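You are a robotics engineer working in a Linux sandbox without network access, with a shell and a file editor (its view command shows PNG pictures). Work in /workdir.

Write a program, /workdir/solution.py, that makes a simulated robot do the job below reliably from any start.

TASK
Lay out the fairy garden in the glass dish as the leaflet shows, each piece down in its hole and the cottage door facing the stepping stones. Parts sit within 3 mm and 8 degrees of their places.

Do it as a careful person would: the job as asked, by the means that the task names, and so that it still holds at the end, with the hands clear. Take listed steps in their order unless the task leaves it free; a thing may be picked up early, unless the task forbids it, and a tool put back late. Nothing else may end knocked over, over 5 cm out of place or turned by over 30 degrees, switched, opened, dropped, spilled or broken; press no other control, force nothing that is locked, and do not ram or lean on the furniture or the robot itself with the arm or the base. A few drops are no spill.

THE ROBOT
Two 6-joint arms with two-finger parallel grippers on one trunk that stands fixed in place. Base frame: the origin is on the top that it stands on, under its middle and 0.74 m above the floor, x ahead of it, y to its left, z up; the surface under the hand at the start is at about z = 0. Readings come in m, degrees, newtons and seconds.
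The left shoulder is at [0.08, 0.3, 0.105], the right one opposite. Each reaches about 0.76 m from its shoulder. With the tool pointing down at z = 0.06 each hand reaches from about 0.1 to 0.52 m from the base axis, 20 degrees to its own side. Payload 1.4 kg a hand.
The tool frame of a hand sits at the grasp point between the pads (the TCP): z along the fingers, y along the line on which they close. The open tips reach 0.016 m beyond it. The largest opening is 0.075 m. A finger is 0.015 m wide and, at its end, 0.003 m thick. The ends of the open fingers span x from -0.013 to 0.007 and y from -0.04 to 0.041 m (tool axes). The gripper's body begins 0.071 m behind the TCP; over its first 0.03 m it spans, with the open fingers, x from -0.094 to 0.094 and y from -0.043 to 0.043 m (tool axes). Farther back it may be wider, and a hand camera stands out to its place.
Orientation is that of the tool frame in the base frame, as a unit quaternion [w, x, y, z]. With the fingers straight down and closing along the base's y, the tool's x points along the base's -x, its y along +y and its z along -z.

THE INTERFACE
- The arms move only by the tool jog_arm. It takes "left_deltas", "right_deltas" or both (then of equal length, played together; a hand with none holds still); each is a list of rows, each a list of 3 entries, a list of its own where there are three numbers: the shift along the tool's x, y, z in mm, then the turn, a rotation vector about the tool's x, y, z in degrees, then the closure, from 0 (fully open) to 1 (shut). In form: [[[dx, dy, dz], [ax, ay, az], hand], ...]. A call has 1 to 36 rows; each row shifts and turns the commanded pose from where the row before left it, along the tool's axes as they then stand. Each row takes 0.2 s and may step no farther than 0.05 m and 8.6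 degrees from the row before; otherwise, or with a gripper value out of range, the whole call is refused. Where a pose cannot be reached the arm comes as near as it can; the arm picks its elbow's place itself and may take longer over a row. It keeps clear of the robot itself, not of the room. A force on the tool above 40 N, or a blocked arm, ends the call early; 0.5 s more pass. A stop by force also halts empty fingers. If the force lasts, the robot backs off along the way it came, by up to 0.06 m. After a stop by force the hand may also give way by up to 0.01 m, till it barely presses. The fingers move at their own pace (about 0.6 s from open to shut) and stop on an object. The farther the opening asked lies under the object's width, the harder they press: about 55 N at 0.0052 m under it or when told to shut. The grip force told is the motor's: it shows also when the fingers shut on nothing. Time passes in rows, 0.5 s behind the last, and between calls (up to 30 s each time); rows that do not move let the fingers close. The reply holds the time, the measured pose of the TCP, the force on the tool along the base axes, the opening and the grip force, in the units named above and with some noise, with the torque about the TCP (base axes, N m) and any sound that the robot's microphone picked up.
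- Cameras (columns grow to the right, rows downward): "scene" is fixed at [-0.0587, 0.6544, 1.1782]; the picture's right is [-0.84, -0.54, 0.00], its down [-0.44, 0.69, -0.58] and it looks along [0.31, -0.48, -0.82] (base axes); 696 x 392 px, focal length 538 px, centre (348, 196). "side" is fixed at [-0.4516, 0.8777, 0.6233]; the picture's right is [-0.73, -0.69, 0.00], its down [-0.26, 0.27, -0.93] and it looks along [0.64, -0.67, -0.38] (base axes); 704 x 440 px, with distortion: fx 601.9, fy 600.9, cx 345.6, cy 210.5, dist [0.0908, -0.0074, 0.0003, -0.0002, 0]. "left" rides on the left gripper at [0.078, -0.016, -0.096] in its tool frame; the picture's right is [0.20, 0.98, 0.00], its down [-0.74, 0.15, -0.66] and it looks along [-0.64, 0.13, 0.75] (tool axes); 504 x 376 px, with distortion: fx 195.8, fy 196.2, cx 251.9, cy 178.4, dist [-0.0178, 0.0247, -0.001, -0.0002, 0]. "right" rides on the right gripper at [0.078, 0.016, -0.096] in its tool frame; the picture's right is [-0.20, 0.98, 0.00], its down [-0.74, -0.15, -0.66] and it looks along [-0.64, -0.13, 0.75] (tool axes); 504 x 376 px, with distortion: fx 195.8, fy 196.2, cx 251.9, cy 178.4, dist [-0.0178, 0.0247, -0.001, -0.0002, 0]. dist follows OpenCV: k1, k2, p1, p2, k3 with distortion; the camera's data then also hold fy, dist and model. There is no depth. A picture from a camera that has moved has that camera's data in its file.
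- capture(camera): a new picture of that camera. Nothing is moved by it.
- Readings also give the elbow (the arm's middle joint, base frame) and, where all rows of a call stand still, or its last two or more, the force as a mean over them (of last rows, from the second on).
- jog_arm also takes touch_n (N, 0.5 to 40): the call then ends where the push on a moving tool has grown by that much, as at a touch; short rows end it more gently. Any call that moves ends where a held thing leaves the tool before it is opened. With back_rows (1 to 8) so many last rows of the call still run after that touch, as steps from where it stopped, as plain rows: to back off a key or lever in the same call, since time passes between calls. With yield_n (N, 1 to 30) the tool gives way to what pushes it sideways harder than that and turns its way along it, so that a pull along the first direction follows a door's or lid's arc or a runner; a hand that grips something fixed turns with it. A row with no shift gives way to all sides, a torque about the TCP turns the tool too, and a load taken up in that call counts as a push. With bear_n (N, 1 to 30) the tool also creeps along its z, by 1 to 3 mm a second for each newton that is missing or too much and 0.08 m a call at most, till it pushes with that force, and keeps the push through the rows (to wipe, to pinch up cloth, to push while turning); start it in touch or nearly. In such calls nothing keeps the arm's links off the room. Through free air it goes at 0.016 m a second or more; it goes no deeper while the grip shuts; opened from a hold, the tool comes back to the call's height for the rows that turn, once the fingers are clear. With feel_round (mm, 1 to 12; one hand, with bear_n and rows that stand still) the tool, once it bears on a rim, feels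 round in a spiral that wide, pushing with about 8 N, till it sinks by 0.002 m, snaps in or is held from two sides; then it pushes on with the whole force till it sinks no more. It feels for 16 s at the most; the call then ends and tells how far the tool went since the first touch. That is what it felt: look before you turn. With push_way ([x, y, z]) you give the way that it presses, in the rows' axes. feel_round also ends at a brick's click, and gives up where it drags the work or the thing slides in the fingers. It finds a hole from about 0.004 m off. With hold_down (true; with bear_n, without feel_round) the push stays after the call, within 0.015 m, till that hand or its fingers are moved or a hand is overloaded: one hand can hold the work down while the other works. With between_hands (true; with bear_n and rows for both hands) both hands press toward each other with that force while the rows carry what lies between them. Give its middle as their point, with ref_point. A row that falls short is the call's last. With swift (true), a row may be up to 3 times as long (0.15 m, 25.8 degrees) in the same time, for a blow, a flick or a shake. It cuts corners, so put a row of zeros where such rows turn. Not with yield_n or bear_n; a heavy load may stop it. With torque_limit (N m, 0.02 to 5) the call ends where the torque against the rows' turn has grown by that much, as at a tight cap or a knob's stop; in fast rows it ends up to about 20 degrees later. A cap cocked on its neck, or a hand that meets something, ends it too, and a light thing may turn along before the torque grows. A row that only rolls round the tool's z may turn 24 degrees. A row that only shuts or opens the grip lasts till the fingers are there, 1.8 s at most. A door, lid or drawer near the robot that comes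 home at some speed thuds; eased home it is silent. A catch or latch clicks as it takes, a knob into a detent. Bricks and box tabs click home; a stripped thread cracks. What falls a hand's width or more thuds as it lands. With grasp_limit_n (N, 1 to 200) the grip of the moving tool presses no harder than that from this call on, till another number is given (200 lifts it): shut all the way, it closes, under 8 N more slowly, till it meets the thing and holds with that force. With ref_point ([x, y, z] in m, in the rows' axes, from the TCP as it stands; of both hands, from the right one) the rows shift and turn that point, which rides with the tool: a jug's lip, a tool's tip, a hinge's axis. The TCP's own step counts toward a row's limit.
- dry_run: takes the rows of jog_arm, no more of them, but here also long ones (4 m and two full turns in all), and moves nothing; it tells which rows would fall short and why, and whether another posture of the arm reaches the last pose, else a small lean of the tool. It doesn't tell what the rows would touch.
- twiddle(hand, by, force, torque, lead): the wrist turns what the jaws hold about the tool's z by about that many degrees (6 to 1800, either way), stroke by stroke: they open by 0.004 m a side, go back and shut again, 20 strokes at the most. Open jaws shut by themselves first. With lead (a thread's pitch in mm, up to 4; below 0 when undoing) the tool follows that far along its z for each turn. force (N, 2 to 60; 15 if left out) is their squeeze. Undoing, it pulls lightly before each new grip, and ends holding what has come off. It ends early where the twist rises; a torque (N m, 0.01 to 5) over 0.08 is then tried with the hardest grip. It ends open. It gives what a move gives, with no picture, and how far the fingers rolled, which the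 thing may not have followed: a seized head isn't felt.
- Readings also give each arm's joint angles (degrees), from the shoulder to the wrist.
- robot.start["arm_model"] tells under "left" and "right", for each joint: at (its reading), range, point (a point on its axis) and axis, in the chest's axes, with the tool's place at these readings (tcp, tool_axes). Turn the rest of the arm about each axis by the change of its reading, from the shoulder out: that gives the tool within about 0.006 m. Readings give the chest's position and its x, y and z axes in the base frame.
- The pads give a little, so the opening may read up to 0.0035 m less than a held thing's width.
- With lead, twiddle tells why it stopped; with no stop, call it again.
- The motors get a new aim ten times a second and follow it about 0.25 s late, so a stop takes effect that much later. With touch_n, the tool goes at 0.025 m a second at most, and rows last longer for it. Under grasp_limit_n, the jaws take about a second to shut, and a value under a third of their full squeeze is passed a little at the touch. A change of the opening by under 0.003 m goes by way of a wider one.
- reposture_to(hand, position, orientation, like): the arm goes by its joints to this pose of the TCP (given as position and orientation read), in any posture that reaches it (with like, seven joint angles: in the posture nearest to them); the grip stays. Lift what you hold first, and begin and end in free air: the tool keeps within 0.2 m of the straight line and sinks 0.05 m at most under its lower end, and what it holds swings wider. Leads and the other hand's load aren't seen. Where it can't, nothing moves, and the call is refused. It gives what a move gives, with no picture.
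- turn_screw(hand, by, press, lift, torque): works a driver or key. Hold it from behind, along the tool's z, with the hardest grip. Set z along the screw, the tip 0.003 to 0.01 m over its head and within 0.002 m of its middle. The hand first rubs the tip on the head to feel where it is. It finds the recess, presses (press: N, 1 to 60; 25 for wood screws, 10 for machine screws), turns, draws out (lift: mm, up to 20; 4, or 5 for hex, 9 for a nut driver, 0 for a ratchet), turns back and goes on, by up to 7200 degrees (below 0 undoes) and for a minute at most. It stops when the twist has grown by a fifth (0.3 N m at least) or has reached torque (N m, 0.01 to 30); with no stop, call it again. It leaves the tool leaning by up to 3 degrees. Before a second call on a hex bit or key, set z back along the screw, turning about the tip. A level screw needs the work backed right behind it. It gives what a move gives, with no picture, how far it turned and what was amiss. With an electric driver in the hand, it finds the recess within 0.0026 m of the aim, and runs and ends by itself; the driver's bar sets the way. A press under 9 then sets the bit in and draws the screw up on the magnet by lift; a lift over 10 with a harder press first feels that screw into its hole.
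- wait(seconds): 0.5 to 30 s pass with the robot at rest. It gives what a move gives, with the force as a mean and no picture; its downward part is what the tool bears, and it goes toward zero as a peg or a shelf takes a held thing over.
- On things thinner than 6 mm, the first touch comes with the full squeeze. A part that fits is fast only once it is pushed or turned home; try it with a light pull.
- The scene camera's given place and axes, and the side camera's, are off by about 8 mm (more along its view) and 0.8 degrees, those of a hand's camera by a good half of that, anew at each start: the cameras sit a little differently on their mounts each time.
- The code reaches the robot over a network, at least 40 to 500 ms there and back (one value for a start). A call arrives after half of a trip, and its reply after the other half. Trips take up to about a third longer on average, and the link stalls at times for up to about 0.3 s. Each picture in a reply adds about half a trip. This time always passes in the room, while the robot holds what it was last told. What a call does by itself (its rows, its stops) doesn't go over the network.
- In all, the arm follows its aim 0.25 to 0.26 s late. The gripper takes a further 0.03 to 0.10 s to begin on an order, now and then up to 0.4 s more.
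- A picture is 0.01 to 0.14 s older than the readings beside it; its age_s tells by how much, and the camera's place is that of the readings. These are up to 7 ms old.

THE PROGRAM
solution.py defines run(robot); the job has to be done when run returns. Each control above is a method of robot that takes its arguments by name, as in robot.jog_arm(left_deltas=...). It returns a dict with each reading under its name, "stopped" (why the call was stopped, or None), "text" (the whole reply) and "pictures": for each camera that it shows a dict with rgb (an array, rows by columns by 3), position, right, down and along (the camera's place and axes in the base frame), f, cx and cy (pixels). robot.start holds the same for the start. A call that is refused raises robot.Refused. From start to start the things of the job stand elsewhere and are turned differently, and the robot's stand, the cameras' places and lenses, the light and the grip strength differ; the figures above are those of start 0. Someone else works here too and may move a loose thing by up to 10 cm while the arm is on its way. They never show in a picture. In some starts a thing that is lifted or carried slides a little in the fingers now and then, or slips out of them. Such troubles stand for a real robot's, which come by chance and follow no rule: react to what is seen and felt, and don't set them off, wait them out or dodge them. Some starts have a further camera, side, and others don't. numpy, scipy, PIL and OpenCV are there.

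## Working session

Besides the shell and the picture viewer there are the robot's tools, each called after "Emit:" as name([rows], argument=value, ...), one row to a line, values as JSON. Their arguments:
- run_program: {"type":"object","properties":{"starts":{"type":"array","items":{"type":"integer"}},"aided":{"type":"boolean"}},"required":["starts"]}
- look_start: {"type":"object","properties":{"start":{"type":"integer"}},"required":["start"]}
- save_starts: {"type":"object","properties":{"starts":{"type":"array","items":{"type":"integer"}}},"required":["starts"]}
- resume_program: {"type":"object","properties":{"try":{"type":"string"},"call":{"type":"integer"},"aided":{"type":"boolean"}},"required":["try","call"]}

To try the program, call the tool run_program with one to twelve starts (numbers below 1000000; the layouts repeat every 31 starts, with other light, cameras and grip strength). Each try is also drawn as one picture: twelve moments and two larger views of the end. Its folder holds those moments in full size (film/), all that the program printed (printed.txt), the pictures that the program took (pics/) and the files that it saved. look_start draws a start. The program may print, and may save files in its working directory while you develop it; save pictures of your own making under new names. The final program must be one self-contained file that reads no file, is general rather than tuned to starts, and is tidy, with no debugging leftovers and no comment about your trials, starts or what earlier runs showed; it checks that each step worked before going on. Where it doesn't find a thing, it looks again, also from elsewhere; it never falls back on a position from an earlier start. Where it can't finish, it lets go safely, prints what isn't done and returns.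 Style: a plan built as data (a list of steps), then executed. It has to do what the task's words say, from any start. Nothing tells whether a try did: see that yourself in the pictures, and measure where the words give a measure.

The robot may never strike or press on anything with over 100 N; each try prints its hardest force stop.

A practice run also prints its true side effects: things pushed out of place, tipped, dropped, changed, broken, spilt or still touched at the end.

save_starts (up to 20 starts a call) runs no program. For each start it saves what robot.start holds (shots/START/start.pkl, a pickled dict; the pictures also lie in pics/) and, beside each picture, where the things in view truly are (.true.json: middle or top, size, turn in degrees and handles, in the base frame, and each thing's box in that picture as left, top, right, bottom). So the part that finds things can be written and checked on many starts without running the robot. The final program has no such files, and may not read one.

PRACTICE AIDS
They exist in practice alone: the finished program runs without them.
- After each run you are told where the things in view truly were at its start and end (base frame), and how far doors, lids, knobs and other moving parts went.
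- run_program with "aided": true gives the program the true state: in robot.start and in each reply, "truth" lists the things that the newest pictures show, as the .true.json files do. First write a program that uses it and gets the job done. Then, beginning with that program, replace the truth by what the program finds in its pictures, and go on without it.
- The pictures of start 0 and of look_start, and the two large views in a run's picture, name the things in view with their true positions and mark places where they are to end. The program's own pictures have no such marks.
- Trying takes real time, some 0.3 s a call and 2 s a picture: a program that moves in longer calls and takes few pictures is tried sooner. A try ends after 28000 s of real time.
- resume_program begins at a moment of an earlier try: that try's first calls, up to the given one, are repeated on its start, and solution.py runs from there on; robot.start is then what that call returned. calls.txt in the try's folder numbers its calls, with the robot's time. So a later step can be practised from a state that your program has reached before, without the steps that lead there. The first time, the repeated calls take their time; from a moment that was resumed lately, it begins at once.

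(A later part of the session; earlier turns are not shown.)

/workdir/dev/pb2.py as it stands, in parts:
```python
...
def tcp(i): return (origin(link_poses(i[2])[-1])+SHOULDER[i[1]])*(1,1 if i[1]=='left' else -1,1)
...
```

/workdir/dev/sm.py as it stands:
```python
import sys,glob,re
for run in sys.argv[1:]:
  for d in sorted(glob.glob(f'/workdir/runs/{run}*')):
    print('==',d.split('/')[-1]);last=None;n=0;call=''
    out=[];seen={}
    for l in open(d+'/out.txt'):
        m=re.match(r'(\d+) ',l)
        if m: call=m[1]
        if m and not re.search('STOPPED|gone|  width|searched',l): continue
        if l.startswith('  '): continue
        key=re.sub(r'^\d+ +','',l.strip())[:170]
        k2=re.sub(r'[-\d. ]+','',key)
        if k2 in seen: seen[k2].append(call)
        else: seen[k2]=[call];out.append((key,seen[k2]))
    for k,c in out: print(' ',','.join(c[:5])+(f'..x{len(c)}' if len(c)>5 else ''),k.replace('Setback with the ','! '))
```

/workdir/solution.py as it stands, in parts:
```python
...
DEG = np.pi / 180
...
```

Emit:
run_program(starts=[5,11,12,13,14,17,18,20], aided=true)

```text
start 5: the program ran to its end; ended at 869 s after 714 calls; force stops 0; side effects: none; picture: runs/021_start5/film.png
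truly, at the start (base frame, m): planting dish middle [0.255, 0.1, 0.028], turned -90.0 degrees; stepping stone middle [0.148, 0.336, 0.008], turned -147.0 degrees; stepping stone middle [0.255, 0.44, 0.008], turned -58.0 degrees; toy pond middle [0.406, 0.207, 0.008], turned 178.0 degrees; moss plug middle [0.156, 0.453, 0.018], turned 169.0 degrees; toy cottage middle [0.115, 0.158, 0.021], turned 71.0 degrees; button fern middle [0.396, 0.112, 0.041], turned -63.0 degrees; button fern middle [0.347, 0.406, 0.041], turned -38.0 degrees; red toadstool middle [0.172, -0.124, 0.023], turned -51.0 degrees; red toadstool middle [0.186, -0.227, 0.023], turned 180.0 degrees; yellow toadstool middle [0.408, 0.04, 0.023], turned 110.0 degrees; picket fence middle [0.282, -0.227, 0.03], turned -30.0 degrees; picket fence middle [0.264, -0.257, 0.03], turned -30.0 degrees; cottage roof middle [0.033, -0.12, 0.021], turned -130.0 degrees; chimney pot middle [0.108, -0.37, 0.01], turned 49.0 degrees; glass tube middle [0.345, -0.397, 0.066], turned -90.0 degrees
truly, at the end (base frame, m): planting dish middle [0.255, 0.1, 0.028], turned -90.0 degrees; stepping stone middle [0.255, 0.096, 0.052], turned 168.0 degrees; stepping stone middle [0.214, 0.103, 0.052], turned -166.0 degrees; toy pond middle [0.23, 0.022, 0.052], turned 45.0 degrees; moss plug middle [0.229, 0.197, 0.058], turned 4.0 degrees; toy cottage middle [0.305, 0.1, 0.063], turned -90.0 degrees; button fern middle [0.306, 0.005, 0.075], turned -24.0 degrees; button fern middle [0.306, 0.195, 0.075], turned -86.0 degrees; red toadstool middle [0.269, 0.147, 0.059], turned 2.0 degrees; red toadstool middle [0.219, 0.146, 0.059], turned 152.0 degrees; yellow toadstool middle [0.273, 0.052, 0.059], turned 106.0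 degrees; picket fence middle [0.181, 0.161, 0.059], turned 90.0 degrees; picket fence middle [0.181, 0.041, 0.059], turned 90.0 degrees; cottage roof middle [0.305, 0.099, 0.097], turned -90.0 degrees; chimney pot middle [0.108, -0.37, 0.01], turned 49.0 degrees; glass tube middle [0.345, -0.397, 0.066], turned -90.0 degrees

start 11: the program ran to its end; ended at 861 s after 592 calls; force stops 0; side effects: none; picture: runs/021_start11/film.png
truly, at the start (base frame, m): planting dish middle [0.315, 0.145, 0.028], turned -85.0 degrees; stepping stone middle [0.447, 0.212, 0.008], turned 92.0 degrees; stepping stone middle [0.238, 0.344, 0.008], turned 50.0 degrees; toy pond middle [0.246, 0.425, 0.008], turned 57.0 degrees; moss plug middle [0.305, 0.332, 0.018], turned 39.0 degrees; toy cottage middle [0.201, -0.234, 0.021], turned 86.0 degrees; button fern middle [0.137, 0.469, 0.041], turned -91.0 degrees; button fern middle [0.323, 0.423, 0.041], turned 117.0 degrees; red toadstool middle [0.136, -0.006, 0.023], turned 90.0 degrees; red toadstool middle [0.181, -0.105, 0.023], turned 173.0 degrees; yellow toadstool middle [0.571, -0.173, 0.023], turned -90.0 degrees; picket fence middle [0.356, -0.234, 0.03], turned -5.0 degrees; picket fence middle [0.353, -0.269, 0.03], turned -5.0 degrees; cottage roof middle [0.161, 0.156, 0.021], turned -85.0 degrees; chimney pot middle [0.434, -0.037, 0.01], turned -97.0 degrees; ornament holder middle [0.36, -0.185, 0.01], turned -95.0 degrees
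truly, at the end (base frame, m): planting dish middle [0.315, 0.145, 0.028], turned -85.0 degrees; stepping stone middle [0.316, 0.14, 0.052], turned 144.0 degrees; stepping stone middle [0.275, 0.145, 0.052], turned -87.0 degrees; toy pond middle [0.296, 0.066, 0.052], turned -8.0 degrees; moss plug middle [0.281, 0.239, 0.058], turned 50.0 degrees; toy cottage middle [0.366, 0.149, 0.063], turned -85.0 degrees; button fern middle [0.359, 0.245, 0.075], turned -157.0 degrees; button fern middle [0.376, 0.054, 0.075], turned -8.0 degrees; red toadstool middle [0.326, 0.194, 0.059], turned -90.0 degrees; red toadstool middle [0.276, 0.188, 0.059], turned -127.0 degrees; yellow toadstool middle [0.337, 0.099, 0.059], turned -49.0 degrees; picket fence middle [0.235, 0.2, 0.059], turned 94.0 degrees; picket fence middle [0.246, 0.082, 0.059], turned 95.0 degrees; cottage roof middle [0.366, 0.148, 0.097], turned -85.0 degrees; chimney pot middle [0.365, 0.148, 0.116], turned 141.0 degrees; oak upright middle [0.265, -0.435, 0.064], turned -90.0 degrees

start 12: the program ran to its end; ended at 674 s after 507 calls; force stops 0; side effects: none; picture: runs/021_start12/film.png
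truly, at the start (base frame, m): planting dish middle [0.305, -0.05, 0.028], turned -90.0 degrees; stepping stone middle [0.507, 0.281, 0.008], turned -112.0 degrees; stepping stone middle [0.443, 0.098, 0.008], turned 94.0 degrees; toy pond middle [0.158, 0.188, 0.008], turned 9.0 degrees; moss plug middle [0.136, 0.025, 0.018], turned -111.0 degrees; toy cottage middle [0.168, -0.224, 0.021], turned 2.0 degrees; button fern middle [0.453, -0.009, 0.041], turned -161.0 degrees; button fern middle [0.359, 0.214, 0.041], turned 4.0 degrees; red toadstool middle [0.52, -0.385, 0.023], turned 170.0 degrees; red toadstool middle [0.283, -0.221, 0.023], turned 50.0 degrees; yellow toadstool middle [0.259, -0.424, 0.023], turned 137.0 degrees; picket fence middle [0.376, -0.381, 0.03], turned -8.0 degrees; picket fence middle [0.371, -0.415, 0.03], turned -8.0 degrees; cottage roof middle [0.485, -0.309, 0.021], turned 49.0 degrees; chimney pot middle [0.304, -0.34, 0.01], turned 101.0 degrees; ornament holder middle [0.383, -0.331, 0.01], turned -98.0 degrees
truly, at the end (base frame, m): planting dish middle [0.305, -0.05, 0.028], turned -90.0 degrees; stepping stone middle [0.264, -0.047, 0.052], turned 175.0 degrees; stepping stone middle [0.304, -0.054, 0.052], turned -131.0 degrees; toy pond middle [0.281, -0.128, 0.052], turned -163.0 degrees; moss plug middle [0.279, 0.046, 0.058], turned -111.0 degrees; toy cottage middle [0.355, -0.05, 0.063], turned -90.0 degrees; button fern middle [0.356, -0.145, 0.075], turned 154.0 degrees; button fern middle [0.356, 0.045, 0.075], turned 16.0 degrees; red toadstool middle [0.268, -0.004, 0.059], turned -140.0 degrees; red toadstool middle [0.319, -0.003, 0.059], turned -84.0 degrees; yellow toadstool middle [0.323, -0.098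, 0.059], turned 29.0 degrees; picket fence middle [0.23, 0.012, 0.059], turned 90.0 degrees; picket fence middle [0.23, -0.107, 0.059], turned 90.0 degrees; cottage roof middle [0.355, -0.051, 0.097], turned 90.0 degrees; chimney pot middle [0.355, -0.051, 0.116], turned 157.0 degrees; glass tube middle [0.395, -0.547, 0.066], turned -90.0 degrees

start 13: the program ran to its end; ended at 1780 s after 1213 calls; force stops 0; side effects: none; picture: runs/021_start13/film.png
truly, at the start (base frame, m): planting dish middle [0.255, 0.1, 0.028], turned -90.0 degrees; stepping stone middle [0.116, 0.147, 0.008], turned -59.0 degrees; stepping stone middle [0.489, 0.476, 0.008], turned -59.0 degrees; toy pond middle [0.277, 0.403, 0.008], turned -15.0 degrees; moss plug middle [0.395, 0.044, 0.018], turned 171.0 degrees; toy cottage middle [0.236, -0.318, 0.021], turned 46.0 degrees; button fern middle [0.363, 0.398, 0.041], turned -100.0 degrees; button fern middle [0.185, 0.334, 0.041], turned 104.0 degrees; red toadstool middle [0.152, -0.112, 0.023], turned 88.0 degrees; red toadstool middle [0.394, -0.013, 0.023], turned 60.0 degrees; yellow toadstool middle [0.435, -0.303, 0.023], turned -48.0 degrees; picket fence middle [0.334, -0.22, 0.03], turned 5.0 degrees; picket fence middle [0.338, -0.255, 0.03], turned 5.0 degrees; cottage roof middle [0.089, -0.141, 0.021], turned 37.0 degrees; glass tube middle [0.345, -0.397, 0.066], turned -90.0 degrees; glass tube middle [0.345, -0.441, 0.066], turned -90.0 degrees
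truly, at the end (base frame, m): planting dish middle [0.255, 0.1, 0.028], turned -90.0 degrees; stepping stone middle [0.254, 0.096, 0.052], turned 44.0 degrees; stepping stone middle [0.215, 0.103, 0.052], turned 149.0 degrees; toy pond middle [0.231, 0.023, 0.052], turned 130.0 degrees; moss plug middle [0.228, 0.195, 0.058], turned -29.0 degrees; toy cottage middle [0.305, 0.1, 0.063], turned -91.0 degrees; button fern middle [0.306, 0.196, 0.075], turned -167.0 degrees; button fern middle [0.306, 0.005, 0.075], turned -9.0 degrees; red toadstool middle [0.219, 0.146, 0.059], turned 155.0 degrees; red toadstool middle [0.269, 0.148, 0.059], turned 18.0 degrees; yellow toadstool middle [0.273, 0.052, 0.059], turned 3.0 degrees; picket fence middle [0.181, 0.161, 0.059], turned 90.0 degrees; picket fence middle [0.18, 0.042, 0.059], turned 90.0 degrees; cottage roof middle [0.305, 0.099, 0.097], turned -91.0 degrees; glass tube middle [0.345, -0.397, 0.066], turned -90.0 degrees; glass tube middle [0.345, -0.441, 0.066], turned -90.0 degrees

start 14: the program ran to its end; ended at 1624 s after 1250 calls; force stops 0; side effects: none; picture: runs/021_start14/film.png
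truly, at the start (base frame, m): planting dish middle [0.305, 0.2, 0.028], turned -90.0 degrees; stepping stone middle [0.501, 0.466, 0.008], turned 108.0 degrees; stepping stone middle [0.419, 0.495, 0.008], turned 13.0 degrees; toy pond middle [0.368, 0.427, 0.008], turned -25.0 degrees; moss plug middle [0.144, 0.206, 0.018], turned 103.0 degrees; toy cottage middle [0.451, 0.148, 0.021], turned -138.0 degrees; button fern middle [0.449, 0.313, 0.041], turned -97.0 degrees; button fern middle [0.233, 0.528, 0.041], turned -119.0 degrees; red toadstool middle [0.494, -0.163, 0.023], turned -62.0 degrees; red toadstool middle [0.206, -0.21, 0.023], turned -143.0 degrees; yellow toadstool middle [0.446, 0.07, 0.023], turned 96.0 degrees; picket fence middle [0.371, -0.107, 0.03], turned 0.0 degrees; picket fence middle [0.371, -0.142, 0.03], turned 0.0 degrees; cottage roof middle [0.157, 0.031, 0.021], turned -13.0 degrees; chimney pot middle [0.236, -0.047, 0.01], turned -116.0 degrees; glass tube middle [0.395, -0.297, 0.066], turned -90.0 degrees
truly, at the end (base frame, m): planting dish middle [0.305, 0.2, 0.028], turned -90.0 degrees; stepping stone middle [0.306, 0.195, 0.052], turned 3.0 degrees; stepping stone middle [0.264, 0.203, 0.052], turned -74.0 degrees; toy pond middle [0.279, 0.122, 0.052], turned -83.0 degrees; moss plug middle [0.279, 0.296, 0.058], turned -176.0 degrees; toy cottage middle [0.356, 0.199, 0.063], turned -90.0 degrees; button fern middle [0.356, 0.105, 0.075], turned 152.0 degrees; button fern middle [0.357, 0.294, 0.075], turned 180.0 degrees; red toadstool middle [0.319, 0.248, 0.059], turned -112.0 degrees; red toadstool middle [0.269, 0.246, 0.059], turned 66.0 degrees; yellow toadstool middle [0.323, 0.152, 0.059], turned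 -93.0 degrees; picket fence middle [0.23, 0.261, 0.059], turned 90.0 degrees; picket fence middle [0.23, 0.142, 0.059], turned 90.0 degrees; cottage roof middle [0.356, 0.199, 0.097], turned 90.0 degrees; chimney pot middle [0.327, 0.207, 0.06], turned -45.0 degrees; top rail middle [0.405, -0.67, 0.005], turned -90.0 degrees
CRASH

start 17: the program ran to its end; ended at 1378 s after 924 calls; force stops 0; side effects: none; picture: runs/021_start17/film.png
truly, at the start (base frame, m): planting dish middle [0.314, 0.129, 0.028], turned -94.0 degrees; stepping stone middle [0.422, 0.434, 0.008], turned -11.0 degrees; stepping stone middle [0.279, 0.41, 0.008], turned 151.0 degrees; toy pond middle [0.072, 0.169, 0.008], turned -13.0 degrees; moss plug middle [0.347, 0.349, 0.018], turned -67.0 degrees; toy cottage middle [0.109, 0.081, 0.021], turned -121.0 degrees; button fern middle [0.463, 0.5, 0.041], turned 140.0 degrees; button fern middle [0.201, 0.444, 0.041], turned -124.0 degrees; red toadstool middle [0.445, 0.194, 0.023], turned 91.0 degrees; red toadstool middle [0.3, -0.272, 0.023], turned 96.0 degrees; yellow toadstool middle [0.309, -0.327, 0.023], turned 82.0 degrees; picket fence middle [0.384, -0.206, 0.03], turned -7.0 degrees; picket fence middle [0.38, -0.241, 0.03], turned -7.0 degrees; cottage roof middle [0.294, -0.114, 0.021], turned 13.0 degrees; chimney pot middle [0.21, -0.38, 0.01], turned 178.0 degrees; glass tube middle [0.395, -0.397, 0.066], turned -90.0 degrees
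truly, at the end (base frame, m): planting dish middle [0.314, 0.129, 0.028], turned -94.0 degrees; stepping stone middle [0.275, 0.136, 0.052], turned 45.0 degrees; stepping stone middle [0.314, 0.126, 0.052], turned 89.0 degrees; toy pond middle [0.284, 0.054, 0.052], turned 98.0 degrees; moss plug middle [0.295, 0.226, 0.058], turned -15.0 degrees; toy cottage middle [0.364, 0.126, 0.063], turned -94.0 degrees; button fern middle [0.372, 0.221, 0.075], turned -154.0 degrees; button fern middle [0.36, 0.032, 0.075], turned 81.0 degrees; red toadstool middle [0.282, 0.178, 0.059], turned 68.0 degrees; red toadstool middle [0.332, 0.176, 0.059], turned -25.0 degrees; yellow toadstool middle [0.329, 0.08, 0.059], turned 105.0 degrees; picket fence middle [0.244, 0.196, 0.059], turned 86.0 degrees; picket fence middle [0.236, 0.076, 0.059], turned -94.0 degrees; cottage roof middle [0.364, 0.127, 0.097], turned 86.0 degrees; chimney pot middle [0.364, 0.127, 0.116], turned -133.0 degrees; oak upright middle [0.265, -0.485, 0.064], turned -90.0 degrees

start 18: the program ran to its end; ended at 1652 s after 1250 calls; force stops 0; side effects: fg fence1 is still touched; picture: runs/021_start18/film.png
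truly, at the start (base frame, m): planting dish middle [0.303, -0.084, 0.028], turned -89.0 degrees; stepping stone middle [0.37, 0.184, 0.008], turned 73.0 degrees; stepping stone middle [0.096, -0.062, 0.008], turned -143.0 degrees; toy pond middle [0.176, 0.208, 0.008], turned -122.0 degrees; moss plug middle [0.302, 0.233, 0.018], turned -51.0 degrees; toy cottage middle [0.447, -0.103, 0.021], turned 144.0 degrees; button fern middle [0.353, 0.115, 0.041], turned 160.0 degrees; button fern middle [0.521, 0.157, 0.041], turned -165.0 degrees; red toadstool middle [0.467, -0.423, 0.023], turned 154.0 degrees; red toadstool middle [0.46, -0.179, 0.023], turned -121.0 degrees; yellow toadstool middle [0.442, -0.227, 0.023], turned 64.0 degrees; picket fence middle [0.285, -0.459, 0.03], turned -4.0 degrees; picket fence middle [0.282, -0.494, 0.03], turned -4.0 degrees; cottage roof middle [0.195, -0.322, 0.021], turned 103.0 degrees; chimney pot middle [0.185, -0.506, 0.01], turned -24.0 degrees; ornament holder middle [0.288, -0.409, 0.01], turned -94.0 degrees
truly, at the end (base frame, m): planting dish middle [0.303, -0.084, 0.028], turned -89.0 degrees; stepping stone middle [0.263, -0.082, 0.052], turned -167.0 degrees; stepping stone middle [0.303, -0.088, 0.052], turned -98.0 degrees; toy pond middle [0.279, -0.162, 0.052], turned -74.0 degrees; moss plug middle [0.274, 0.012, 0.058], turned -102.0 degrees; toy cottage middle [0.353, -0.083, 0.063], turned -89.0 degrees; button fern middle [0.356, -0.177, 0.075], turned -71.0 degrees; button fern middle [0.353, 0.012, 0.075], turned 159.0 degrees; red toadstool middle [0.266, -0.039, 0.059], turned -175.0 degrees; red toadstool middle [0.316, -0.036, 0.059], turned -89.0 degrees; yellow toadstool middle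 [0.322, -0.131, 0.059], turned 72.0 degrees; picket fence middle [0.29, -0.466, 0.039], turned -5.0 degrees; picket fence middle [0.234, -0.146, 0.083], turned -89.0 degrees; cottage roof middle [0.352, -0.084, 0.097], turned 91.0 degrees; chimney pot middle [0.352, -0.084, 0.116], turned 79.0 degrees; ornament holder middle [0.288, -0.41, 0.01], turned -93.0 degrees
CRASH

start 20: the program ran to its end; ended at 791 s after 550 calls; force stops 0; side effects: none; picture: runs/021_start20/film.png
truly, at the start (base frame, m): planting dish middle [0.21, 0.018, 0.028], turned 69.0 degrees; stepping stone middle [0.38, -0.013, 0.008], turned 166.0 degrees; stepping stone middle [0.32, 0.389, 0.008], turned 27.0 degrees; toy pond middle [0.547, 0.347, 0.008], turned 90.0 degrees; moss plug middle [0.274, 0.289, 0.018], turned -25.0 degrees; toy cottage middle [0.238, -0.448, 0.021], turned 121.0 degrees; button fern middle [0.41, 0.128, 0.041], turned -146.0 degrees; button fern middle [0.235, 0.354, 0.041], turned 100.0 degrees; red toadstool middle [0.427, -0.098, 0.023], turned 179.0 degrees; red toadstool middle [0.251, -0.307, 0.023], turned -82.0 degrees; yellow toadstool middle [0.403, 0.045, 0.023], turned 40.0 degrees; picket fence middle [0.394, -0.308, 0.03], turned 3.0 degrees; picket fence middle [0.396, -0.343, 0.03], turned 3.0 degrees; cottage roof middle [0.233, -0.227, 0.021], turned -75.0 degrees; chimney pot middle [0.296, -0.332, 0.01], turned -42.0 degrees; ornament holder middle [0.392, -0.258, 0.01], turned -87.0 degrees
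truly, at the end (base frame, m): planting dish middle [0.21, 0.018, 0.028], turned 69.0 degrees; stepping stone middle [0.246, 0.001, 0.052], turned -131.0 degrees; stepping stone middle [0.211, 0.022, 0.052], turned -86.0 degrees; toy pond middle [0.261, 0.083, 0.052], turned -163.0 degrees; moss plug middle [0.201, -0.081, 0.058], turned -137.0 degrees; toy cottage middle [0.164, 0.036, 0.063], turned 70.0 degrees; button fern middle [0.128, -0.053, 0.075], turned 150.0 degrees; button fern middle [0.194, 0.124, 0.075], turned 126.0 degrees; red toadstool middle [0.18, -0.022, 0.059], turned -163.0 degrees; red toadstool middle [0.227, -0.038, 0.059], turned -19.0 degrees; yellow toadstool middle [0.21, 0.068, 0.059], turned -153.0 degrees; picket fence middle [0.301, 0.046, 0.059], turned 69.0 degrees; picket fence middle [0.259, -0.066, 0.059], turned -111.0 degrees; cottage roof middle [0.164, 0.036, 0.097], turned -110.0 degrees; chimney pot middle [0.164, 0.036, 0.116], turned 34.0 degrees; glass tube middle [0.395, -0.447, 0.066], turned -90.0 degrees
```

```bash
cd /workdir/dev; python sm.py 021 | cut -c1-1500
```

```text
== 021_start11
  205 Setback: the roof is not where it was.
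  205 Looking for the roof.
  223 searched roof True | err [-2.5 -2.1 -0.5] tilt 0/0 foot 0.0
  589 real 1026 cpu 79 MB 346
== 021_start12
  504 real 858 cpu 65 MB 346
== 021_start13
  248 STOPPED None ["left hand out of reach, approached as far as the arm can: row 1 (row 1: the arm would meet the robot's body; short by 0.004 m and 0.0 degrees)"] [-0.2  1.6
  248 Setback: the left hand stopped short (out of reach).
  282,356,430,543,695..x6 Setback: no hand can take the chimney where it lies.
  282,356,430,543,618..x11 Looking for the chimney.
  356,430,692,1035,1112 searched chimney True
  504 searched chimney True | err [ 278.8 -716.9   -6.2] tilt 94/0 foot 0.0
  507,543,695 Setback: the chimney stands otherwise than it seemed.
  515,523,535 Setback: the right hand does not get down to the chimney.
  618,1128,1144,1160,1193 searched chimney False
  618,1128,1144,1160,1193 Setback: the chimney is nowhere to be seen.
  1038 Setback: the chimney is not where it was.
  1210 Not done: the chimney is not in its place (roof peg).
  1210 real 2084 cpu 166 MB 379
== 021_start14
  318,336,354,374,396..x13 Looking for the chimney.
  336,354,374,396,414..x11 searched chimney True | err [-4.2  0.8  0.6] tilt 4/0 foot 0.05
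  336,354,374,396,414..x10 Setback: no hand can take the chimney where it lies.
  874 searched chimney False | err [  83.8 -756.3  -57.0] tilt 116/0 foot 0.05
  874 Setback: the chimney is nowhere to be seen.
  1237 Setback: the chimney is not where it was.
  1237 Traceback (most recent call last):
  1237 RuntimeError: cap
  1237 real 1919 cpu 124 MB 381
== 021_start17
  143 Setback: no hand can take the cottage where it lies.
  143 Looking for the cottage.
  163 searched cottage True | err [ 1.0 -0.3  0.1] tilt 0/0 foot 0.0
  196 Setback: the roof is not where it was.
  196 Looking for the roof.
  220 searched roof True | err [ 0.4 -1.1  1.2] tilt 1/0 foot 0.0
  845 Setback: the right hand does not get the fence into its hole.
  921 real 1805 cpu 119 MB 346
== 021_start18
  666,694,772,787,856..x8 Setback: the right hand does not get to its place.
  865,945,1042,1112 Looking for the fence.
  945,1042,1109,1132 searched fence True | err [-251.0  141.6  -20.4] tilt 0/0 foot 0.02
  945,1042 Setback: no hand can take the fence where it lies.
  964,980 Setback: the left hand finds no free way.
  1042,1042,1042 Setback: the right hand finds no free way.
  1112 Setback: the fence is not where it was.
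  1135 Setback: the fence stands otherwise than it seemed.
  1248 Traceback (most recent call last):
  1248 RuntimeError: cap
  1248 real 2051 cpu 140 MB 379
== 021_start20
  547 real 959 cpu 62 MB 344
== 021_start5
  153 STOPPED None ["right hand out of reach, approached as far as the arm can: row 1 (row 1: the arm would meet the robot's body; short by 0.005 m and 0.0 degrees)"] [-0.3  0.
  153 Setback: the right hand stopped short (out of reach).
  235,240,244,250,256..x36 Setback: the right hand finds no free way.
  357 Setback: the red toadstool is not where it was.
  357 Looking for the red toadstool.
  379 searched red toadstool True | err [ 3.5  3.1 -0.4] tilt 77/77 foot -0.012
  711 Not done: the chimney is not in its place (roof peg).
  711 real 1111 cpu 142 MB 346
```

```bash
cd /workdir/dev; ./lg 021_start5 228 290 "^$" 420 | uniq | head -50
```

```text
228 DRY right hand would fall short: row 8 (row 8: the arm would meet the robot's body; short by 018 m and 5.0 degrees; no clear posture reaches the last pose from here; it does with the tool turned by [28.0, 4.0, -10.0] degrees about the base axes)
229 DRY right hand would fall short: row 9, 10 (row 9: the arm would meet the robot's body; short by 005 m and 0 degrees; no clear posture reaches the last pose from here; it does with the tool turned by [28.0, 4.0, -10.0] degrees about the base axes)
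231 DRY right hand would fall short: row 11 (row 11: the arm would meet the robot's body; short by 029 m and 3.0 degrees; no clear posture reaches the last pose from here; it does with the tool turned by [28.0, 4.0, -10.0] degrees about the base axes)
232 DRY right hand would fall short: row 11 (row 11: the arm would meet the robot's body; short by 026 m and 3.0 degrees; no clear posture reaches the last pose from here; it does with the tool turned by [28.0, 4.0, -10.0] degrees about the base axes)
233 DRY right hand would fall short: row 12 (row 12: the arm would meet the robot's body; short by 025 m and 3.0 degrees; no clear posture reaches the last pose from here; it does with the tool turned by [28.0, 4.0, -10.0] degrees about the base axes)
234 DRY right hand would fall short: row 8 (row 8: the arm would meet the robot's body; short by 018 m and 5.0 degrees; no clear posture reaches the last pose from here; it does with the tool turned by [28.0, 4.0, -10.0] degrees about the base axes)
235 DRY right hand would fall short: row 9, 10 (row 9: the arm would meet the robot's body; short by 005 m and 0 degrees; no clear posture reaches the last pose from here; it does with the tool turned by [28.0, 4.0, -10.0] degrees about the base axes)
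Setback: the right hand finds no free way.
235 ROUTE chimney right cost 25.9 tilt 15 width 14 roof peg [-30.9 -18.1 148.1 61.6 7.6 -27.1]
236 DRY right hand would fall short: row 10 (row 10: the arm would meet the robot's body; short by 019 m and 2.0 degrees; no clear posture reaches the last pose from here; it does with the tool turned by [11.0, 10.0, -3.0] degrees about the base axes)
237 DRY right hand would fall short: row 7, 9 (row 7: the arm would meet the robot's body; short by 013 m and 3.0 degrees; no clear posture reaches the last pose from here; it does with the tool turned by [11.0, 10.0, -3.0] degrees about the base axes)
238 DRY right hand would fall short: row 9 (row 9: the arm would meet the robot's body; short by 023 m and 2.0 degrees; no clear posture reaches the last pose from here; it does with the tool turned by [11.0, 10.0, -3.0] degrees about the base axes)
239 DRY right hand would fall short: row 11 (row 11: the arm would meet the robot's body; short by 017 m and 2.0 degrees; no clear posture reaches the last pose from here; it does with the tool turned by [11.0, 10.0, -3.0] degrees about the base axes)
240 DRY right hand would fall short: row 9 (row 9: the arm would meet the robot's body; short by 031 m and 2.0 degrees; no clear posture reaches the last pose from here; it does with the tool turned by [11.0, 10.0, -3.0] degrees about the base axes)
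Setback: the right hand finds no free way.
240 ROUTE chimney right cost 31.2 tilt 35 width 14 roof peg [-7.6 1.1 146.5 62.9 16.0 -24.3]
241 DRY right hand would fall short: row 12 (row 12: the arm would meet the robot's body; short by 026 m and 4.0 degrees; no clear posture reaches the last pose from here)
242 DRY right hand would fall short: row 14 (row 14: the arm would meet the robot's body; short by 022 m and 4.0 degrees; no clear posture reaches the last pose from here)
243 DRY right hand would fall short: row 12, 13 (row 12: the arm would meet the robot's body; short by 007 m and 1.0 degrees; no clear posture reaches the last pose from here)
244 DRY right hand would fall short: row 12 (row 12: the arm would meet the robot's body; short by 029 m and 4.0 degrees; no clear posture reaches the last pose from here)
Setback: the right hand finds no free way.
244 ROUTE chimney right cost 34.6 tilt 16 width 14 None [-51.4 -25.0 148.0 67.7 -8.2 -74.1]
245 DRY right hand would fall short: row 11 (row 11: the arm would meet the robot's body; short by 02 m and 3.0 degrees; no clear posture reaches the last pose from here)
246 DRY right hand would fall short: row 12 (row 12: the arm would meet the robot's body; short by 019 m and 3.0 degrees; no clear posture reaches the last pose from here)
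247 DRY right hand would fall short: row 14 (row 14: the arm would meet the robot's body; short by 018 m and 3.0 degrees; no clear posture reaches the last pose from here)
248 DRY right hand would fall short: row 8, 9, 10, 11 (row 8: the arm would meet the robot's body; short by 021 m and 5.0 degrees; no clear posture reaches the last pose from here)
249 DRY right hand would fall short: row 11, 12, 13, 14 (row 11: the arm would meet the robot's body; short by 009 m and 5.0 degrees; no clear posture reaches the last pose from here)
250 DRY right hand would fall short: row 8, 9, 10, 11, 12, 13 (row 8: the arm would meet the robot's body; short by 009 m and 3.0 degrees; no clear posture reaches the last pose from here)
Setback: the right hand finds no free way.
250 ROUTE chimney right cost 39.3 tilt 25 width 14 roof peg [-11.7 -11.6 149.3 62.4 13.5 -30.3]
251 DRY right hand would fall short: row 11 (row 11: the arm would meet the robot's body; short by 024 m and 4.0 degrees; no clear posture reaches the last pose from here)
252 DRY right hand would fall short: row 12 (row 12: the arm would meet the robot's body; short by 023 m and 4.0 degrees; no clear posture reaches the last pose from here)
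253 DRY right hand would fall short: row 13 (row 13: the arm would meet the robot's body; short by 023 m and 4.0 degrees; no clear posture reaches the last pose from here)
254 DRY right hand would fall short: row 9, 10 (row 9: the arm would meet the robot's body; short by 022 m and 7.0 degrees; no clear posture reaches the last pose from here)
255 DRY right hand would fall short: row 10 (row 10: the arm would meet the robot's body; short by 035 m and 4.0 degrees; no clear posture reaches the last pose from here)
256 DRY right hand would fall short: row 11 (row 11: the arm would meet the robot's body; short by 026 m and 4.0 degrees; no clear posture reaches the last pose from here)
Setback: the right hand finds no free way.
256 ROUTE chimney right cost 47.1 tilt 30 width 14 roof peg [-17.6 -2.2 145.3 62.9 13.2 -23.6]
257 DRY right hand would fall short: row 13 (row 13: the arm would meet the robot's body; short by 014 m and 2.0 degrees; no clear posture reaches the last pose from here; it does with the tool turned by [26.0, 4.0, -15.0] degrees about the base axes)
258 DRY right hand would fall short: row 11 (row 11: the arm would meet the robot's body; short by 017 m and 2.0 degrees; no clear posture reaches the last pose from here; it does with the tool turned by [26.0, 4.0, -15.0] degrees about the base axes)
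259 DRY right hand would fall short: row 11 (row 11: the arm would meet the robot's body; short by 014 m and 2.0 degrees; no clear posture reaches the last pose from here; it does with the tool turned by [26.0, 4.0, -15.0] degrees about the base axes)
260 DRY right hand would fall short: row 9 (row 9: the arm would meet the robot's body; short by 017 m and 5.0 degrees; no clear posture reaches the last pose from here; it does with the tool turned by [26.0, 4.0, -15.0] degrees about the base axes)
261 DRY right hand would fall short: row 10, 11 (row 10: the arm would meet the robot's body; short by 026 m and 2.0 degrees; no clear posture reaches the last pose from here; it does with the tool turned by [26.0, 4.0, -15.0] degrees about the base axes)
262 DRY right hand would fall short: row 11 (row 11: the arm would meet the robot's body; short by 023 m and 3.0 degrees; no clear posture reaches the last pose from here; it does with the tool turned by [26.0, 4.0, -15.0] degrees about the base axes)
Setback: the right hand finds no free way.
262 ROUTE chimney right cost 52.3 tilt 15 width 14 None [-50.7 -22.0 147.2 65.7 -6.6 -60.6]
263 DRY right hand would fall short: row 12 (row 12: the arm would meet the robot's body; short by 018 m and 2.0 degrees; no clear posture reaches the last pose from here)
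264 DRY right hand would fall short: row 7, 9 (row 7: the arm would meet the robot's body; short by 019 m and 4.0 degrees; no clear posture reaches the last pose from here)
265 DRY right hand would fall short: row 7, 8, 9, 10, 11 (row 7: the arm would meet the robot's body; short by 009 m and 2.0 degrees; no clear posture reaches the last pose from here)
266 DRY right hand would fall short: row 9, 10, 11, 12 (row 9: the arm would meet the robot's body; short by 005 m and 2.0 degrees; no clear posture reaches the last pose from here)
```

```bash
cd /workdir/dev; ls -t pb*.py *probe* 2>/dev/null; for f in $(ls -t pb*.py | head -3); do echo "## $f"; cat $f; done; ls ../runs | head -30 | tr '\n' ' '
```

```text
pb4.py
pb3.py
pb2.py
pb.py
## pb4.py
from pb2 import *
Bb=B;Ff=F[::7]
def prep(items):
    P=clouds(items,'w')[:,::-2]
    U=np.array([[(origin(l)+SHOULDER[i[1]])*(1,1 if i[1]=='left' else -1,1) for l in link_poses(i[2])[1:5]] for i in items])
    t=np.linspace(.15,1,6)[:,None]
    A=np.concatenate([U[:,k:k+1]+(U[:,k+1:k+2]-U[:,k:k+1])*t for k in range(3)],1)
    return [P,U,A]
SB,SF=prep(Bb),prep(Ff);v=lambda *a:np.array(a)
def sd(d): return length(np.maximum(d,0))+np.minimum(d.max(-1),0)
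def clear(S,x):
    P,U,A=S;Q=P.copy();Q[...,1]=abs(Q[...,1])
    return np.array([(abs(Q-(.06,.3,0))-x[:3]).max(-1).min(1),seg(P,v(.06,.3,0),U[:,:1]).min(1)-x[3],seg(P,U[:,:1],U[:,1:2]).min(1)-x[4],
      seg(P,v(x[5],0,.05),v(x[6],0,.45)).min(1)-x[7],(abs(P)-x[8:11]).max(-1).min(1),seg(A,v(x[5],0,.05),v(x[6],0,.45)).min(1)-x[7]-x[11],seg(P,v(.06,-.3,0),v(.078,-.308,.105)).min(1)-x[3]])
x0=np.array([.036,.11,.055,.05,.032,.027,-.134,.02,.057,.057,.07,.04])
k=clear(SF,x0).min(0)<.025;SF=[a[k] for a in SF]
def res(x): return np.r_[clear(SB,x).min(0)+.0015,np.minimum(clear(SF,x).min(0),0),(x-x0)*.05]
r=least_squares(res,x0,loss='soft_l1',f_scale=.002,max_nfev=20);x=r.x
C=clear(SB,x);c=C.min(0);w=C.argmin(0);print((x*1000).round(),r.cost,np.percentile(c,[0,5,25,50,75,95,100])*1000,(clear(SF,x).min(0)<-.003).mean())
for j in range(7): 
    if (w==j).any(): print(j,(w==j).sum(),np.percentile(c[w==j],[0,5,25,50,75,95,100])*1000)
for k in np.argsort(-c)[:14]: print(round(c[k]*1000),w[k],Bb[k][:2],Bb[k][3],(Bb[k][2]/DEG).round(),(tcp(Bb[k])*1000).round())
## pb3.py
from pb2 import *
Bb=[b for b in B if tcp(b)[1]>.14];Ff=[f for f in F[::5] if tcp(f)[1]>.14 and tcp(f)[0]<.18 and tcp(f)[2]<.1]
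PB,PF=clouds(Bb,'w'),clouds(Ff,'w')
def ua(items): return np.array([[(origin(link_poses(i[2])[k])+SHOULDER[i[1]])*(1,1 if i[1]=='left' else -1,1) for k in (1,2)] for i in items])
UB,UF=ua(Bb),ua(Ff)
v=lambda *a:np.array(a)
n=PB.shape[1];part=np.r_[np.zeros(n-102,int),np.ones(60,int),np.full(30,2),np.full(12,3)]
pts=gripper_cloud('left',40)[0]
part[(part==0)&(pts[:,2]<-.012)]=4
def sd(d): return length(np.maximum(d,0))+np.minimum(d.max(-1),0)
def clear(P,U,x):
    e=unit((U[:,:1]-(.06,.3,0))*(1,1,0));f=np.cross(UP,e);Q=P-(.06,.3,0);L=np.stack([(Q*e).sum(-1),(Q*f).sum(-1),Q[...,2]],-1)
    g=unit(U[:,1:]-U[:,:1]);h=np.cross(f,g);Q=P-U[:,:1];M=np.stack([(Q*h).sum(-1),(Q*f).sum(-1),(Q*g).sum(-1)],-1)
    return np.array([sd(abs(P-(.06,.3,0))-x[:3]),sd(abs(L-(x[3],0,0))-x[4:7]),sd(abs(M-(0,0,.13))-(x[7],x[8],.16))])-.005-v(0,*x[9:13])[part]
x0=np.array([.036,.1,.045,.01,.045,.04,.13,.03,.035,0,0,0,0])
def res(x): return np.r_[clear(PB,UB,x).min((0,2))+.0015,np.minimum(clear(PF,UF,x).min((0,2)),0),(x-x0)*.05]
keep=clear(PF,UF,x0).min((0,2))<.02;PF,UF=PF[keep],UF[keep]
r=least_squares(res,x0,loss='soft_l1',f_scale=.002,max_nfev=20);x=r.x
C=clear(PB,UB,x);c=C.min((0,2));print((x*1000).round(),r.cost,np.percentile(c,[0,5,25,50,75,95,100])*1000,(clear(PF,UF,x).min((0,2))<-.003).mean())
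w=C.transpose(1,0,2).reshape(len(c),-1).argmin(1);print(collections.Counter((int(k//n),int(part[k%n])) for k in w))
for key in sorted(set((b[0],b[1],round(b[3][1],2)) for b in Bb)):
    m=[k for k,b in enumerate(Bb) if (b[0],b[1],round(b[3][1],2))==key];print(key,len(m),np.percentile(c[m],[10,50,90])*1000)
for k in np.r_[np.argsort(-c)[:10],np.argsort(c)[:8]]: print(round(c[k]*1000),w[k]//n,(pts[w[k]%n]*1000).round(),Bb[k][:2],Bb[k][3],(Bb[k][2]/DEG).round(),(PB[k,w[k]%n]*1000).round())
## pb2.py
from pb import *
from scipy.optimize import least_squares
def seg(p,a,b):
    ax=b-a;t=np.clip(((p-a)*ax).sum(-1)/(ax*ax).sum(-1),0,1);return length(p-a-t[...,None]*ax)
def clouds(items,mode):
    return np.array([(apply(link_poses(i[2])[-1],gripper_cloud(i[1],round(i[3][1]*1000) if mode=='w' else round(75*(1-i[3][0])) if mode=='c' else mode)[0])+SHOULDER[i[1]])*(1,1 if i[1]=='left' else -1,1) for i in items])
def tcp(i): return (origin(link_poses(i[2])[-1])+SHOULDER[i[1]])*(1,1 if i[1]=='left' else -1,1)
if __name__=='__main__':
  Bb=[b for b in B if tcp(b)[1]>.14];Ff=[f for f in F[::6] if tcp(f)[1]>.14 and tcp(f)[0]<.18 and tcp(f)[2]<.1];print(len(Bb),len(Ff))
  v=lambda *a:np.array(a)
  def clear(P,x):
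    d=abs(P-(x[6],.3,0))-x[:3]
    return np.array([length(np.maximum(d,0))+np.minimum(d.max(-1),0)-x[3],seg(P,v(.06,.3,0),v(x[7],.3,x[4]))-x[5]])
  for mode in ('w','c',75,40):
    PB,PF=clouds(Bb,mode),clouds(Ff,mode)
    x0=np.array([.036,.1,.03,.02,.09,.06,.06,.06])
    def res(x): return np.r_[clear(PB,x).min((0,2))+.0015,np.minimum(clear(PF,x).min((0,2)),0),(x-x0)*.05]
    r=least_squares(res,x0,loss='soft_l1',f_scale=.002,max_nfev=15);x=r.x
    c=clear(PB,x).min((0,2));print(mode,(x*1000).round(),r.cost,np.percentile(c,[0,5,25,50,75,95,100])*1000,(clear(PF,x).min((0,2))<-.003).mean())
003_start0 004_start16 004_start2 004_start33 005_start33 005_start5 005_start7 006_start33 007_start16 008_start16 009_start16 010_start1 010_start15 010_start19 010_start21 010_start23 010_start30 011_start3 012_start3 013_start3 014_start3 015_start3 016_start0 016_start2 016_start3 016_start4 016_start5 016_start7 017_start0 017_start3 
```

```bash
cd /workdir/dev; cat pb.py; ls ../runs/019_start5; wc -l ../runs/019_start5/used.py; tail -60 ../runs/019_start5/used.py | head -70; cat rec.py
```

```text
from core import *
import re,collections
D=[]
for s in (4,5): D+=[(s,)+x for x in pickle.load(open(f'/workdir/runs/019_start{s}/probe.pkl','rb'))]
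for s in (0,3,4): D+=[(s,x[0],x[1],(x[2],.075),x[3]) for x in pickle.load(open(f'/workdir/runs/017_start{s}/probe.pkl','rb'))]
B=[];F=[];C=collections.Counter()
for s,side,Q,c,r in D:
    m=re.search(r'\(row (\d+): ([^;]*); short by ([\d.]+)',r)
    if not m:
        C['ok' if 'refused' not in r else r[:60]]+=1
        if 'refused' not in r: F+=[(s,side,q,c) for q in Q[8:]]
        continue
    k=int(m[1]);C[m[2],k>11]+=1
    if k>11 and 'body' in m[2]: B.append((s,side,Q[k],c,m[2],Q[k-1],float(m[3])));F+=[(s,side,q,c) for q in Q[8:k-1]]
if __name__=='__main__':
  print(C,len(F),collections.Counter(b[6] for b in B))
  # carve: the points that free poses covered
  def cloud(i):
      return (apply(link_poses(i[2])[-1],gripper_cloud(i[1],round(i[3][1]*1000) if sys.argv[1]=='w' else 75 if sys.argv[1]=='o' else round(75*(1-i[3][0])))[0])+SHOULDER[i[1]])*(1,1 if i[1]=='left' else -1,1)
  P=np.vstack([cloud(i) for i in F])
  ims=[]
  for z0,z1 in ((-.01,.01),(.01,.03),(.03,.05),(.05,.07),(.07,.09),(.09,.11),(.11,.14),(.14,.18)):
      im=np.full((230,660,3),255,np.uint8);p=P[(P[:,2]>z0)&(P[:,2]<=z1)]
      u=(520-p[:,1]*1000).astype(int);v=(200-p[:,0]*1000).astype(int);ok=(u>=0)&(u<660)&(v>=0)&(v<230);im[v[ok],u[ok]]=(120,120,120)
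      cv2.rectangle(im,(120,104),(320,176),(0,0,255),1);cv2.circle(im,(220,140),36,(0,0,255),1);cv2.circle(im,(520,200),45,(0,0,255),1);cv2.putText(im,str(z1),(3,222),0,.5,(255,0,0));ims.append(im)
  mont(ims,'/workdir/tmp/a.png',2)
calls.txt
film
film.png
model.pkl
pics
printed.txt
probe.pkl
solution.py
import pickle,sys,time
class Rec:
    def __init__(s,robot):
        s._r=robot;s.start=robot.start;s.Refused=robot.Refused;s._f=open('tape.pkl','wb');s.n=0
        pickle.dump(('start',{},dict(robot.start)),s._f)
    def __getattr__(s,name):
        def call(**kw):
            s.n+=1
            if s.n>1250: raise RuntimeError('cap')
            try: r=getattr(s._r,name)(**kw)
            except s.Refused as e:
                pickle.dump((name,kw,'refused '+str(e)),s._f);s._f.flush();raise
            pickle.dump((name,kw,dict(r)),s._f);s._f.flush();s.last=r
            if r.get('truth'): s.truth=r['truth']
            return r
        return call
def tape(run):
    import glob
    d=run if run.startswith('/') else sorted(glob.glob(f'/workdir/runs/*{run}'))[-1]
    with open(d+'/tape.pkl','rb') as f:
        while True:
            try: yield pickle.load(f)
            except Exception: return
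class End(BaseException): pass
class Replay:
    class Refused(Exception): pass
    def __init__(s,run,stop=None): s._t=tape(run);s.start=next(s._t)[2];s.n=0;s.stop=stop;s.truth=s.start.get('truth')
    def __getattr__(s,name):
        def call(**kw):
            s.n+=1
            if s.stop and s.n>s.stop: raise End('stop')
            try: n,k,r=next(s._t)
            except StopIteration: raise End('tape over')
            if n!=name: raise End(f'diverged at {s.n}: {name} vs {n}')
            if isinstance(r,str): raise s.Refused(r)
            if r.get('truth'): s.truth=r['truth']
            s.last=r
            return r
        return callwc: ../runs/019_start5/used.py: No such file or directory
tail: cannot open '../runs/019_start5/used.py' for reading: No such file or directory
```

```bash
cd /workdir/dev; sed -n '/^def run/,$p' ../runs/019_start5/solution.py; cat > pb5.py <<'E'
from pb2 import *
for b in B:
    if b[2][2]>135*DEG and abs(b[2][0])<100*DEG and tcp(b)[1]>.2: print(b[:2],b[3],(b[2]/DEG).round(),(tcp(b)*1000).round())
E
python pb5.py | awk 'NR%4==0' | head -30; python pb5.py | wc -l
```

```text
def run(robot):
    gardener = Gardener(robot, PLAN)
    persist(gardener.survey)
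    for _ in range(3):
        for step in PLAN:
            gardener.place(step)
        persist(gardener.inspect)
        if all(map(gardener.done, PLAN)):
            break
    persist(gardener.withdraw)
    for step in PLAN:
        if not gardener.done(step):
            print(f"Not done: the {step.piece} is not in its place ({step.seat}).")


import pickle,re
def log(*a): pass
def run(robot):
    g=Gardener(robot,PLAN)
    for h in g.hands: h.drive(h.aloft(h.joints,0.17),h.stance(*PARKED))
    rng=np.random.default_rng(int(abs(robot.start['left_position'][0])*1e5));out=[]
    for h in g.hands:
        n=0
        while n<330:
            p=np.array([rng.uniform(.03,.17),rng.choice([rng.uniform(.1,.5),rng.uniform(-.25,.15)],p=[.7,.3])*h.mirror,.008])
            T=shift(p)@turn(Z,rng.uniform(0,7))@turn(Y,rng.uniform(0,1)**1.5*.7)@turn(Z,rng.uniform(0,7))@turn(Y,np.pi)
            Q=joint_angles(shift(-SHOULDER[h.side])@raised(T,np.linspace(.075,0,26)))
            if not joint_room(Q).min()>2*DEG or h.clearance(Q[:1])[0]<-.01 or h.clearance(Q).min()>.06: continue
            V=raised(T,.09);V[0,3]=.25;m=joint_angles(shift(-SHOULDER[h.side])@V)
            if not np.isfinite(m).all(): continue
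            m[5]=Q[0,5]
            if not joint_room(m)>2*DEG: continue
            Q=np.vstack([np.linspace(h.aim,m,7)[:-1],np.linspace(m,Q[0],6)[:-1],Q])
            P=link_poses(Q)[-1];st=change(np.eye(4),inverse(P[:-1])@P[1:]);c=float(rng.choice([0,.5,1]))
            try: r=robot.dry_run(**{h.side+'_deltas':[[(x[3:]/MM).tolist(),(x[:3]/DEG).tolist(),c] for x in st]})['text']
            except robot.Refused as e: r='refused '+str(e)
            out.append((h.side,Q,(c,h.width),r));n+=1
            if n in (110,220): h.jaws(.04 if n==110 else 0.002)
    pickle.dump(out,open('probe.pkl','wb'))
    pickle.dump(robot.start['arm_model'],open('model.pkl','wb'))
(4, 'left') (0.5, 0.0749) [100. -55. 158.  41.  11. -49.] [ 95. 474.  53.]
(4, 'left') (0.0, 0.0749) [ 66. -19. 135.  71. -10.  15.] [ 67. 412.  71.]
(4, 'left') (0.0, 0.0749) [ 78. -29. 140.  73.  -1. -21.] [ 88. 379.  65.]
(4, 'left') (1.0, 0.0749) [-33. -50. 148.  61.   3. -29.] [144. 211.  62.]
(4, 'left') (1.0, 0.04) [-65. -32. 139.  76.  14.  74.] [105. 206.  68.]
(4, 'left') (1.0, 0.04) [ 84. -35. 153.  40.  25. -12.] [153. 447.  38.]
(4, 'left') (0.5, 0.04) [ 64. -17. 147.  52.  -3.  66.] [ 80. 449.   8.]
(4, 'left') (0.5, 0.04) [ 76. -40. 146.  61.   4.  58.] [ 67. 436.  56.]
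(4, 'left') (0.5, 0.0019) [ -7. -33. 155.  52. -10.  35.] [169. 342.  11.]
(4, 'left') (1.0, 0.0019) [ 80. -21. 135.  76.  12.  69.] [ 74. 415.  68.]
(4, 'left') (0.5, 0.0019) [-24. -37. 146.  74. -33. -78.] [165. 312.  56.]
(4, 'right') (0.5, 0.0749) [-45. -30. 142.  69.   0.  30.] [145. 356.  59.]
(4, 'right') (0.0, 0.0749) [ 68. -29. 138.  73.   0. -28.] [117. 220.  74.]
(4, 'right') (0.0, 0.0749) [-66. -41. 155.  48.  12.  85.] [138. 448.  26.]
(4, 'right') (1.0, 0.04) [ 70. -17. 147.  52.   9. -30.] [147. 203.  11.]
(4, 'right') (1.0, 0.04) [ -81.  -26.  147.   59.   -4. -100.] [ 53. 453.  23.]
(4, 'right') (0.0, 0.04) [-99. -29. 138.  70.   4.  26.] [ 51. 410.  71.]
(4, 'right') (1.0, 0.04) [-96. -34. 151.  51.  10.  74.] [ 58. 455.  23.]
(4, 'right') (0.0, 0.0019) [ 24. -33. 148.  64.   1.  52.] [141. 230.  38.]
(4, 'right') (0.0, 0.0019) [-79. -19. 148.  33.  22.  17.] [ 47. 499.  11.]
(4, 'right') (0.0, 0.0019) [-23. -53. 153.  66.   8. -82.] [140. 405.  56.]
(5, 'left') (0.5, 0.0751) [ 97. -21. 150.  50.  33. -59.] [166. 447.  50.]
(5, 'left') (1.0, 0.0751) [ 82. -34. 141.  74.   0. -15.] [ 82. 378.  71.]
(5, 'left') (0.5, 0.0751) [ 57. -14. 136.  72. -10.  78.] [ 73. 452.  62.]
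(5, 'left') (1.0, 0.04) [ 99. -42. 141.  71.   6. -31.] [ 83. 401.  80.]
(5, 'left') (0.0, 0.04) [ 92. -28. 138.  72.  -1.  31.] [ 31. 401.  71.]
(5, 'left') (0.5, 0.04) [ 49. -18. 136.  70.  -8.  26.] [ 99. 408.  65.]
(5, 'left') (1.0, 0.0019) [ 87. -10. 138.  53.  -0.  14.] [ 56. 461.  23.]
(5, 'right') (0.5, 0.0751) [-73. -21. 148.  50.  -0. 109.] [154. 466.  14.]
(5, 'right') (1.0, 0.0751) [-85. -38. 144.  67.   5. 110.] [ 99. 451.  62.]
227
```

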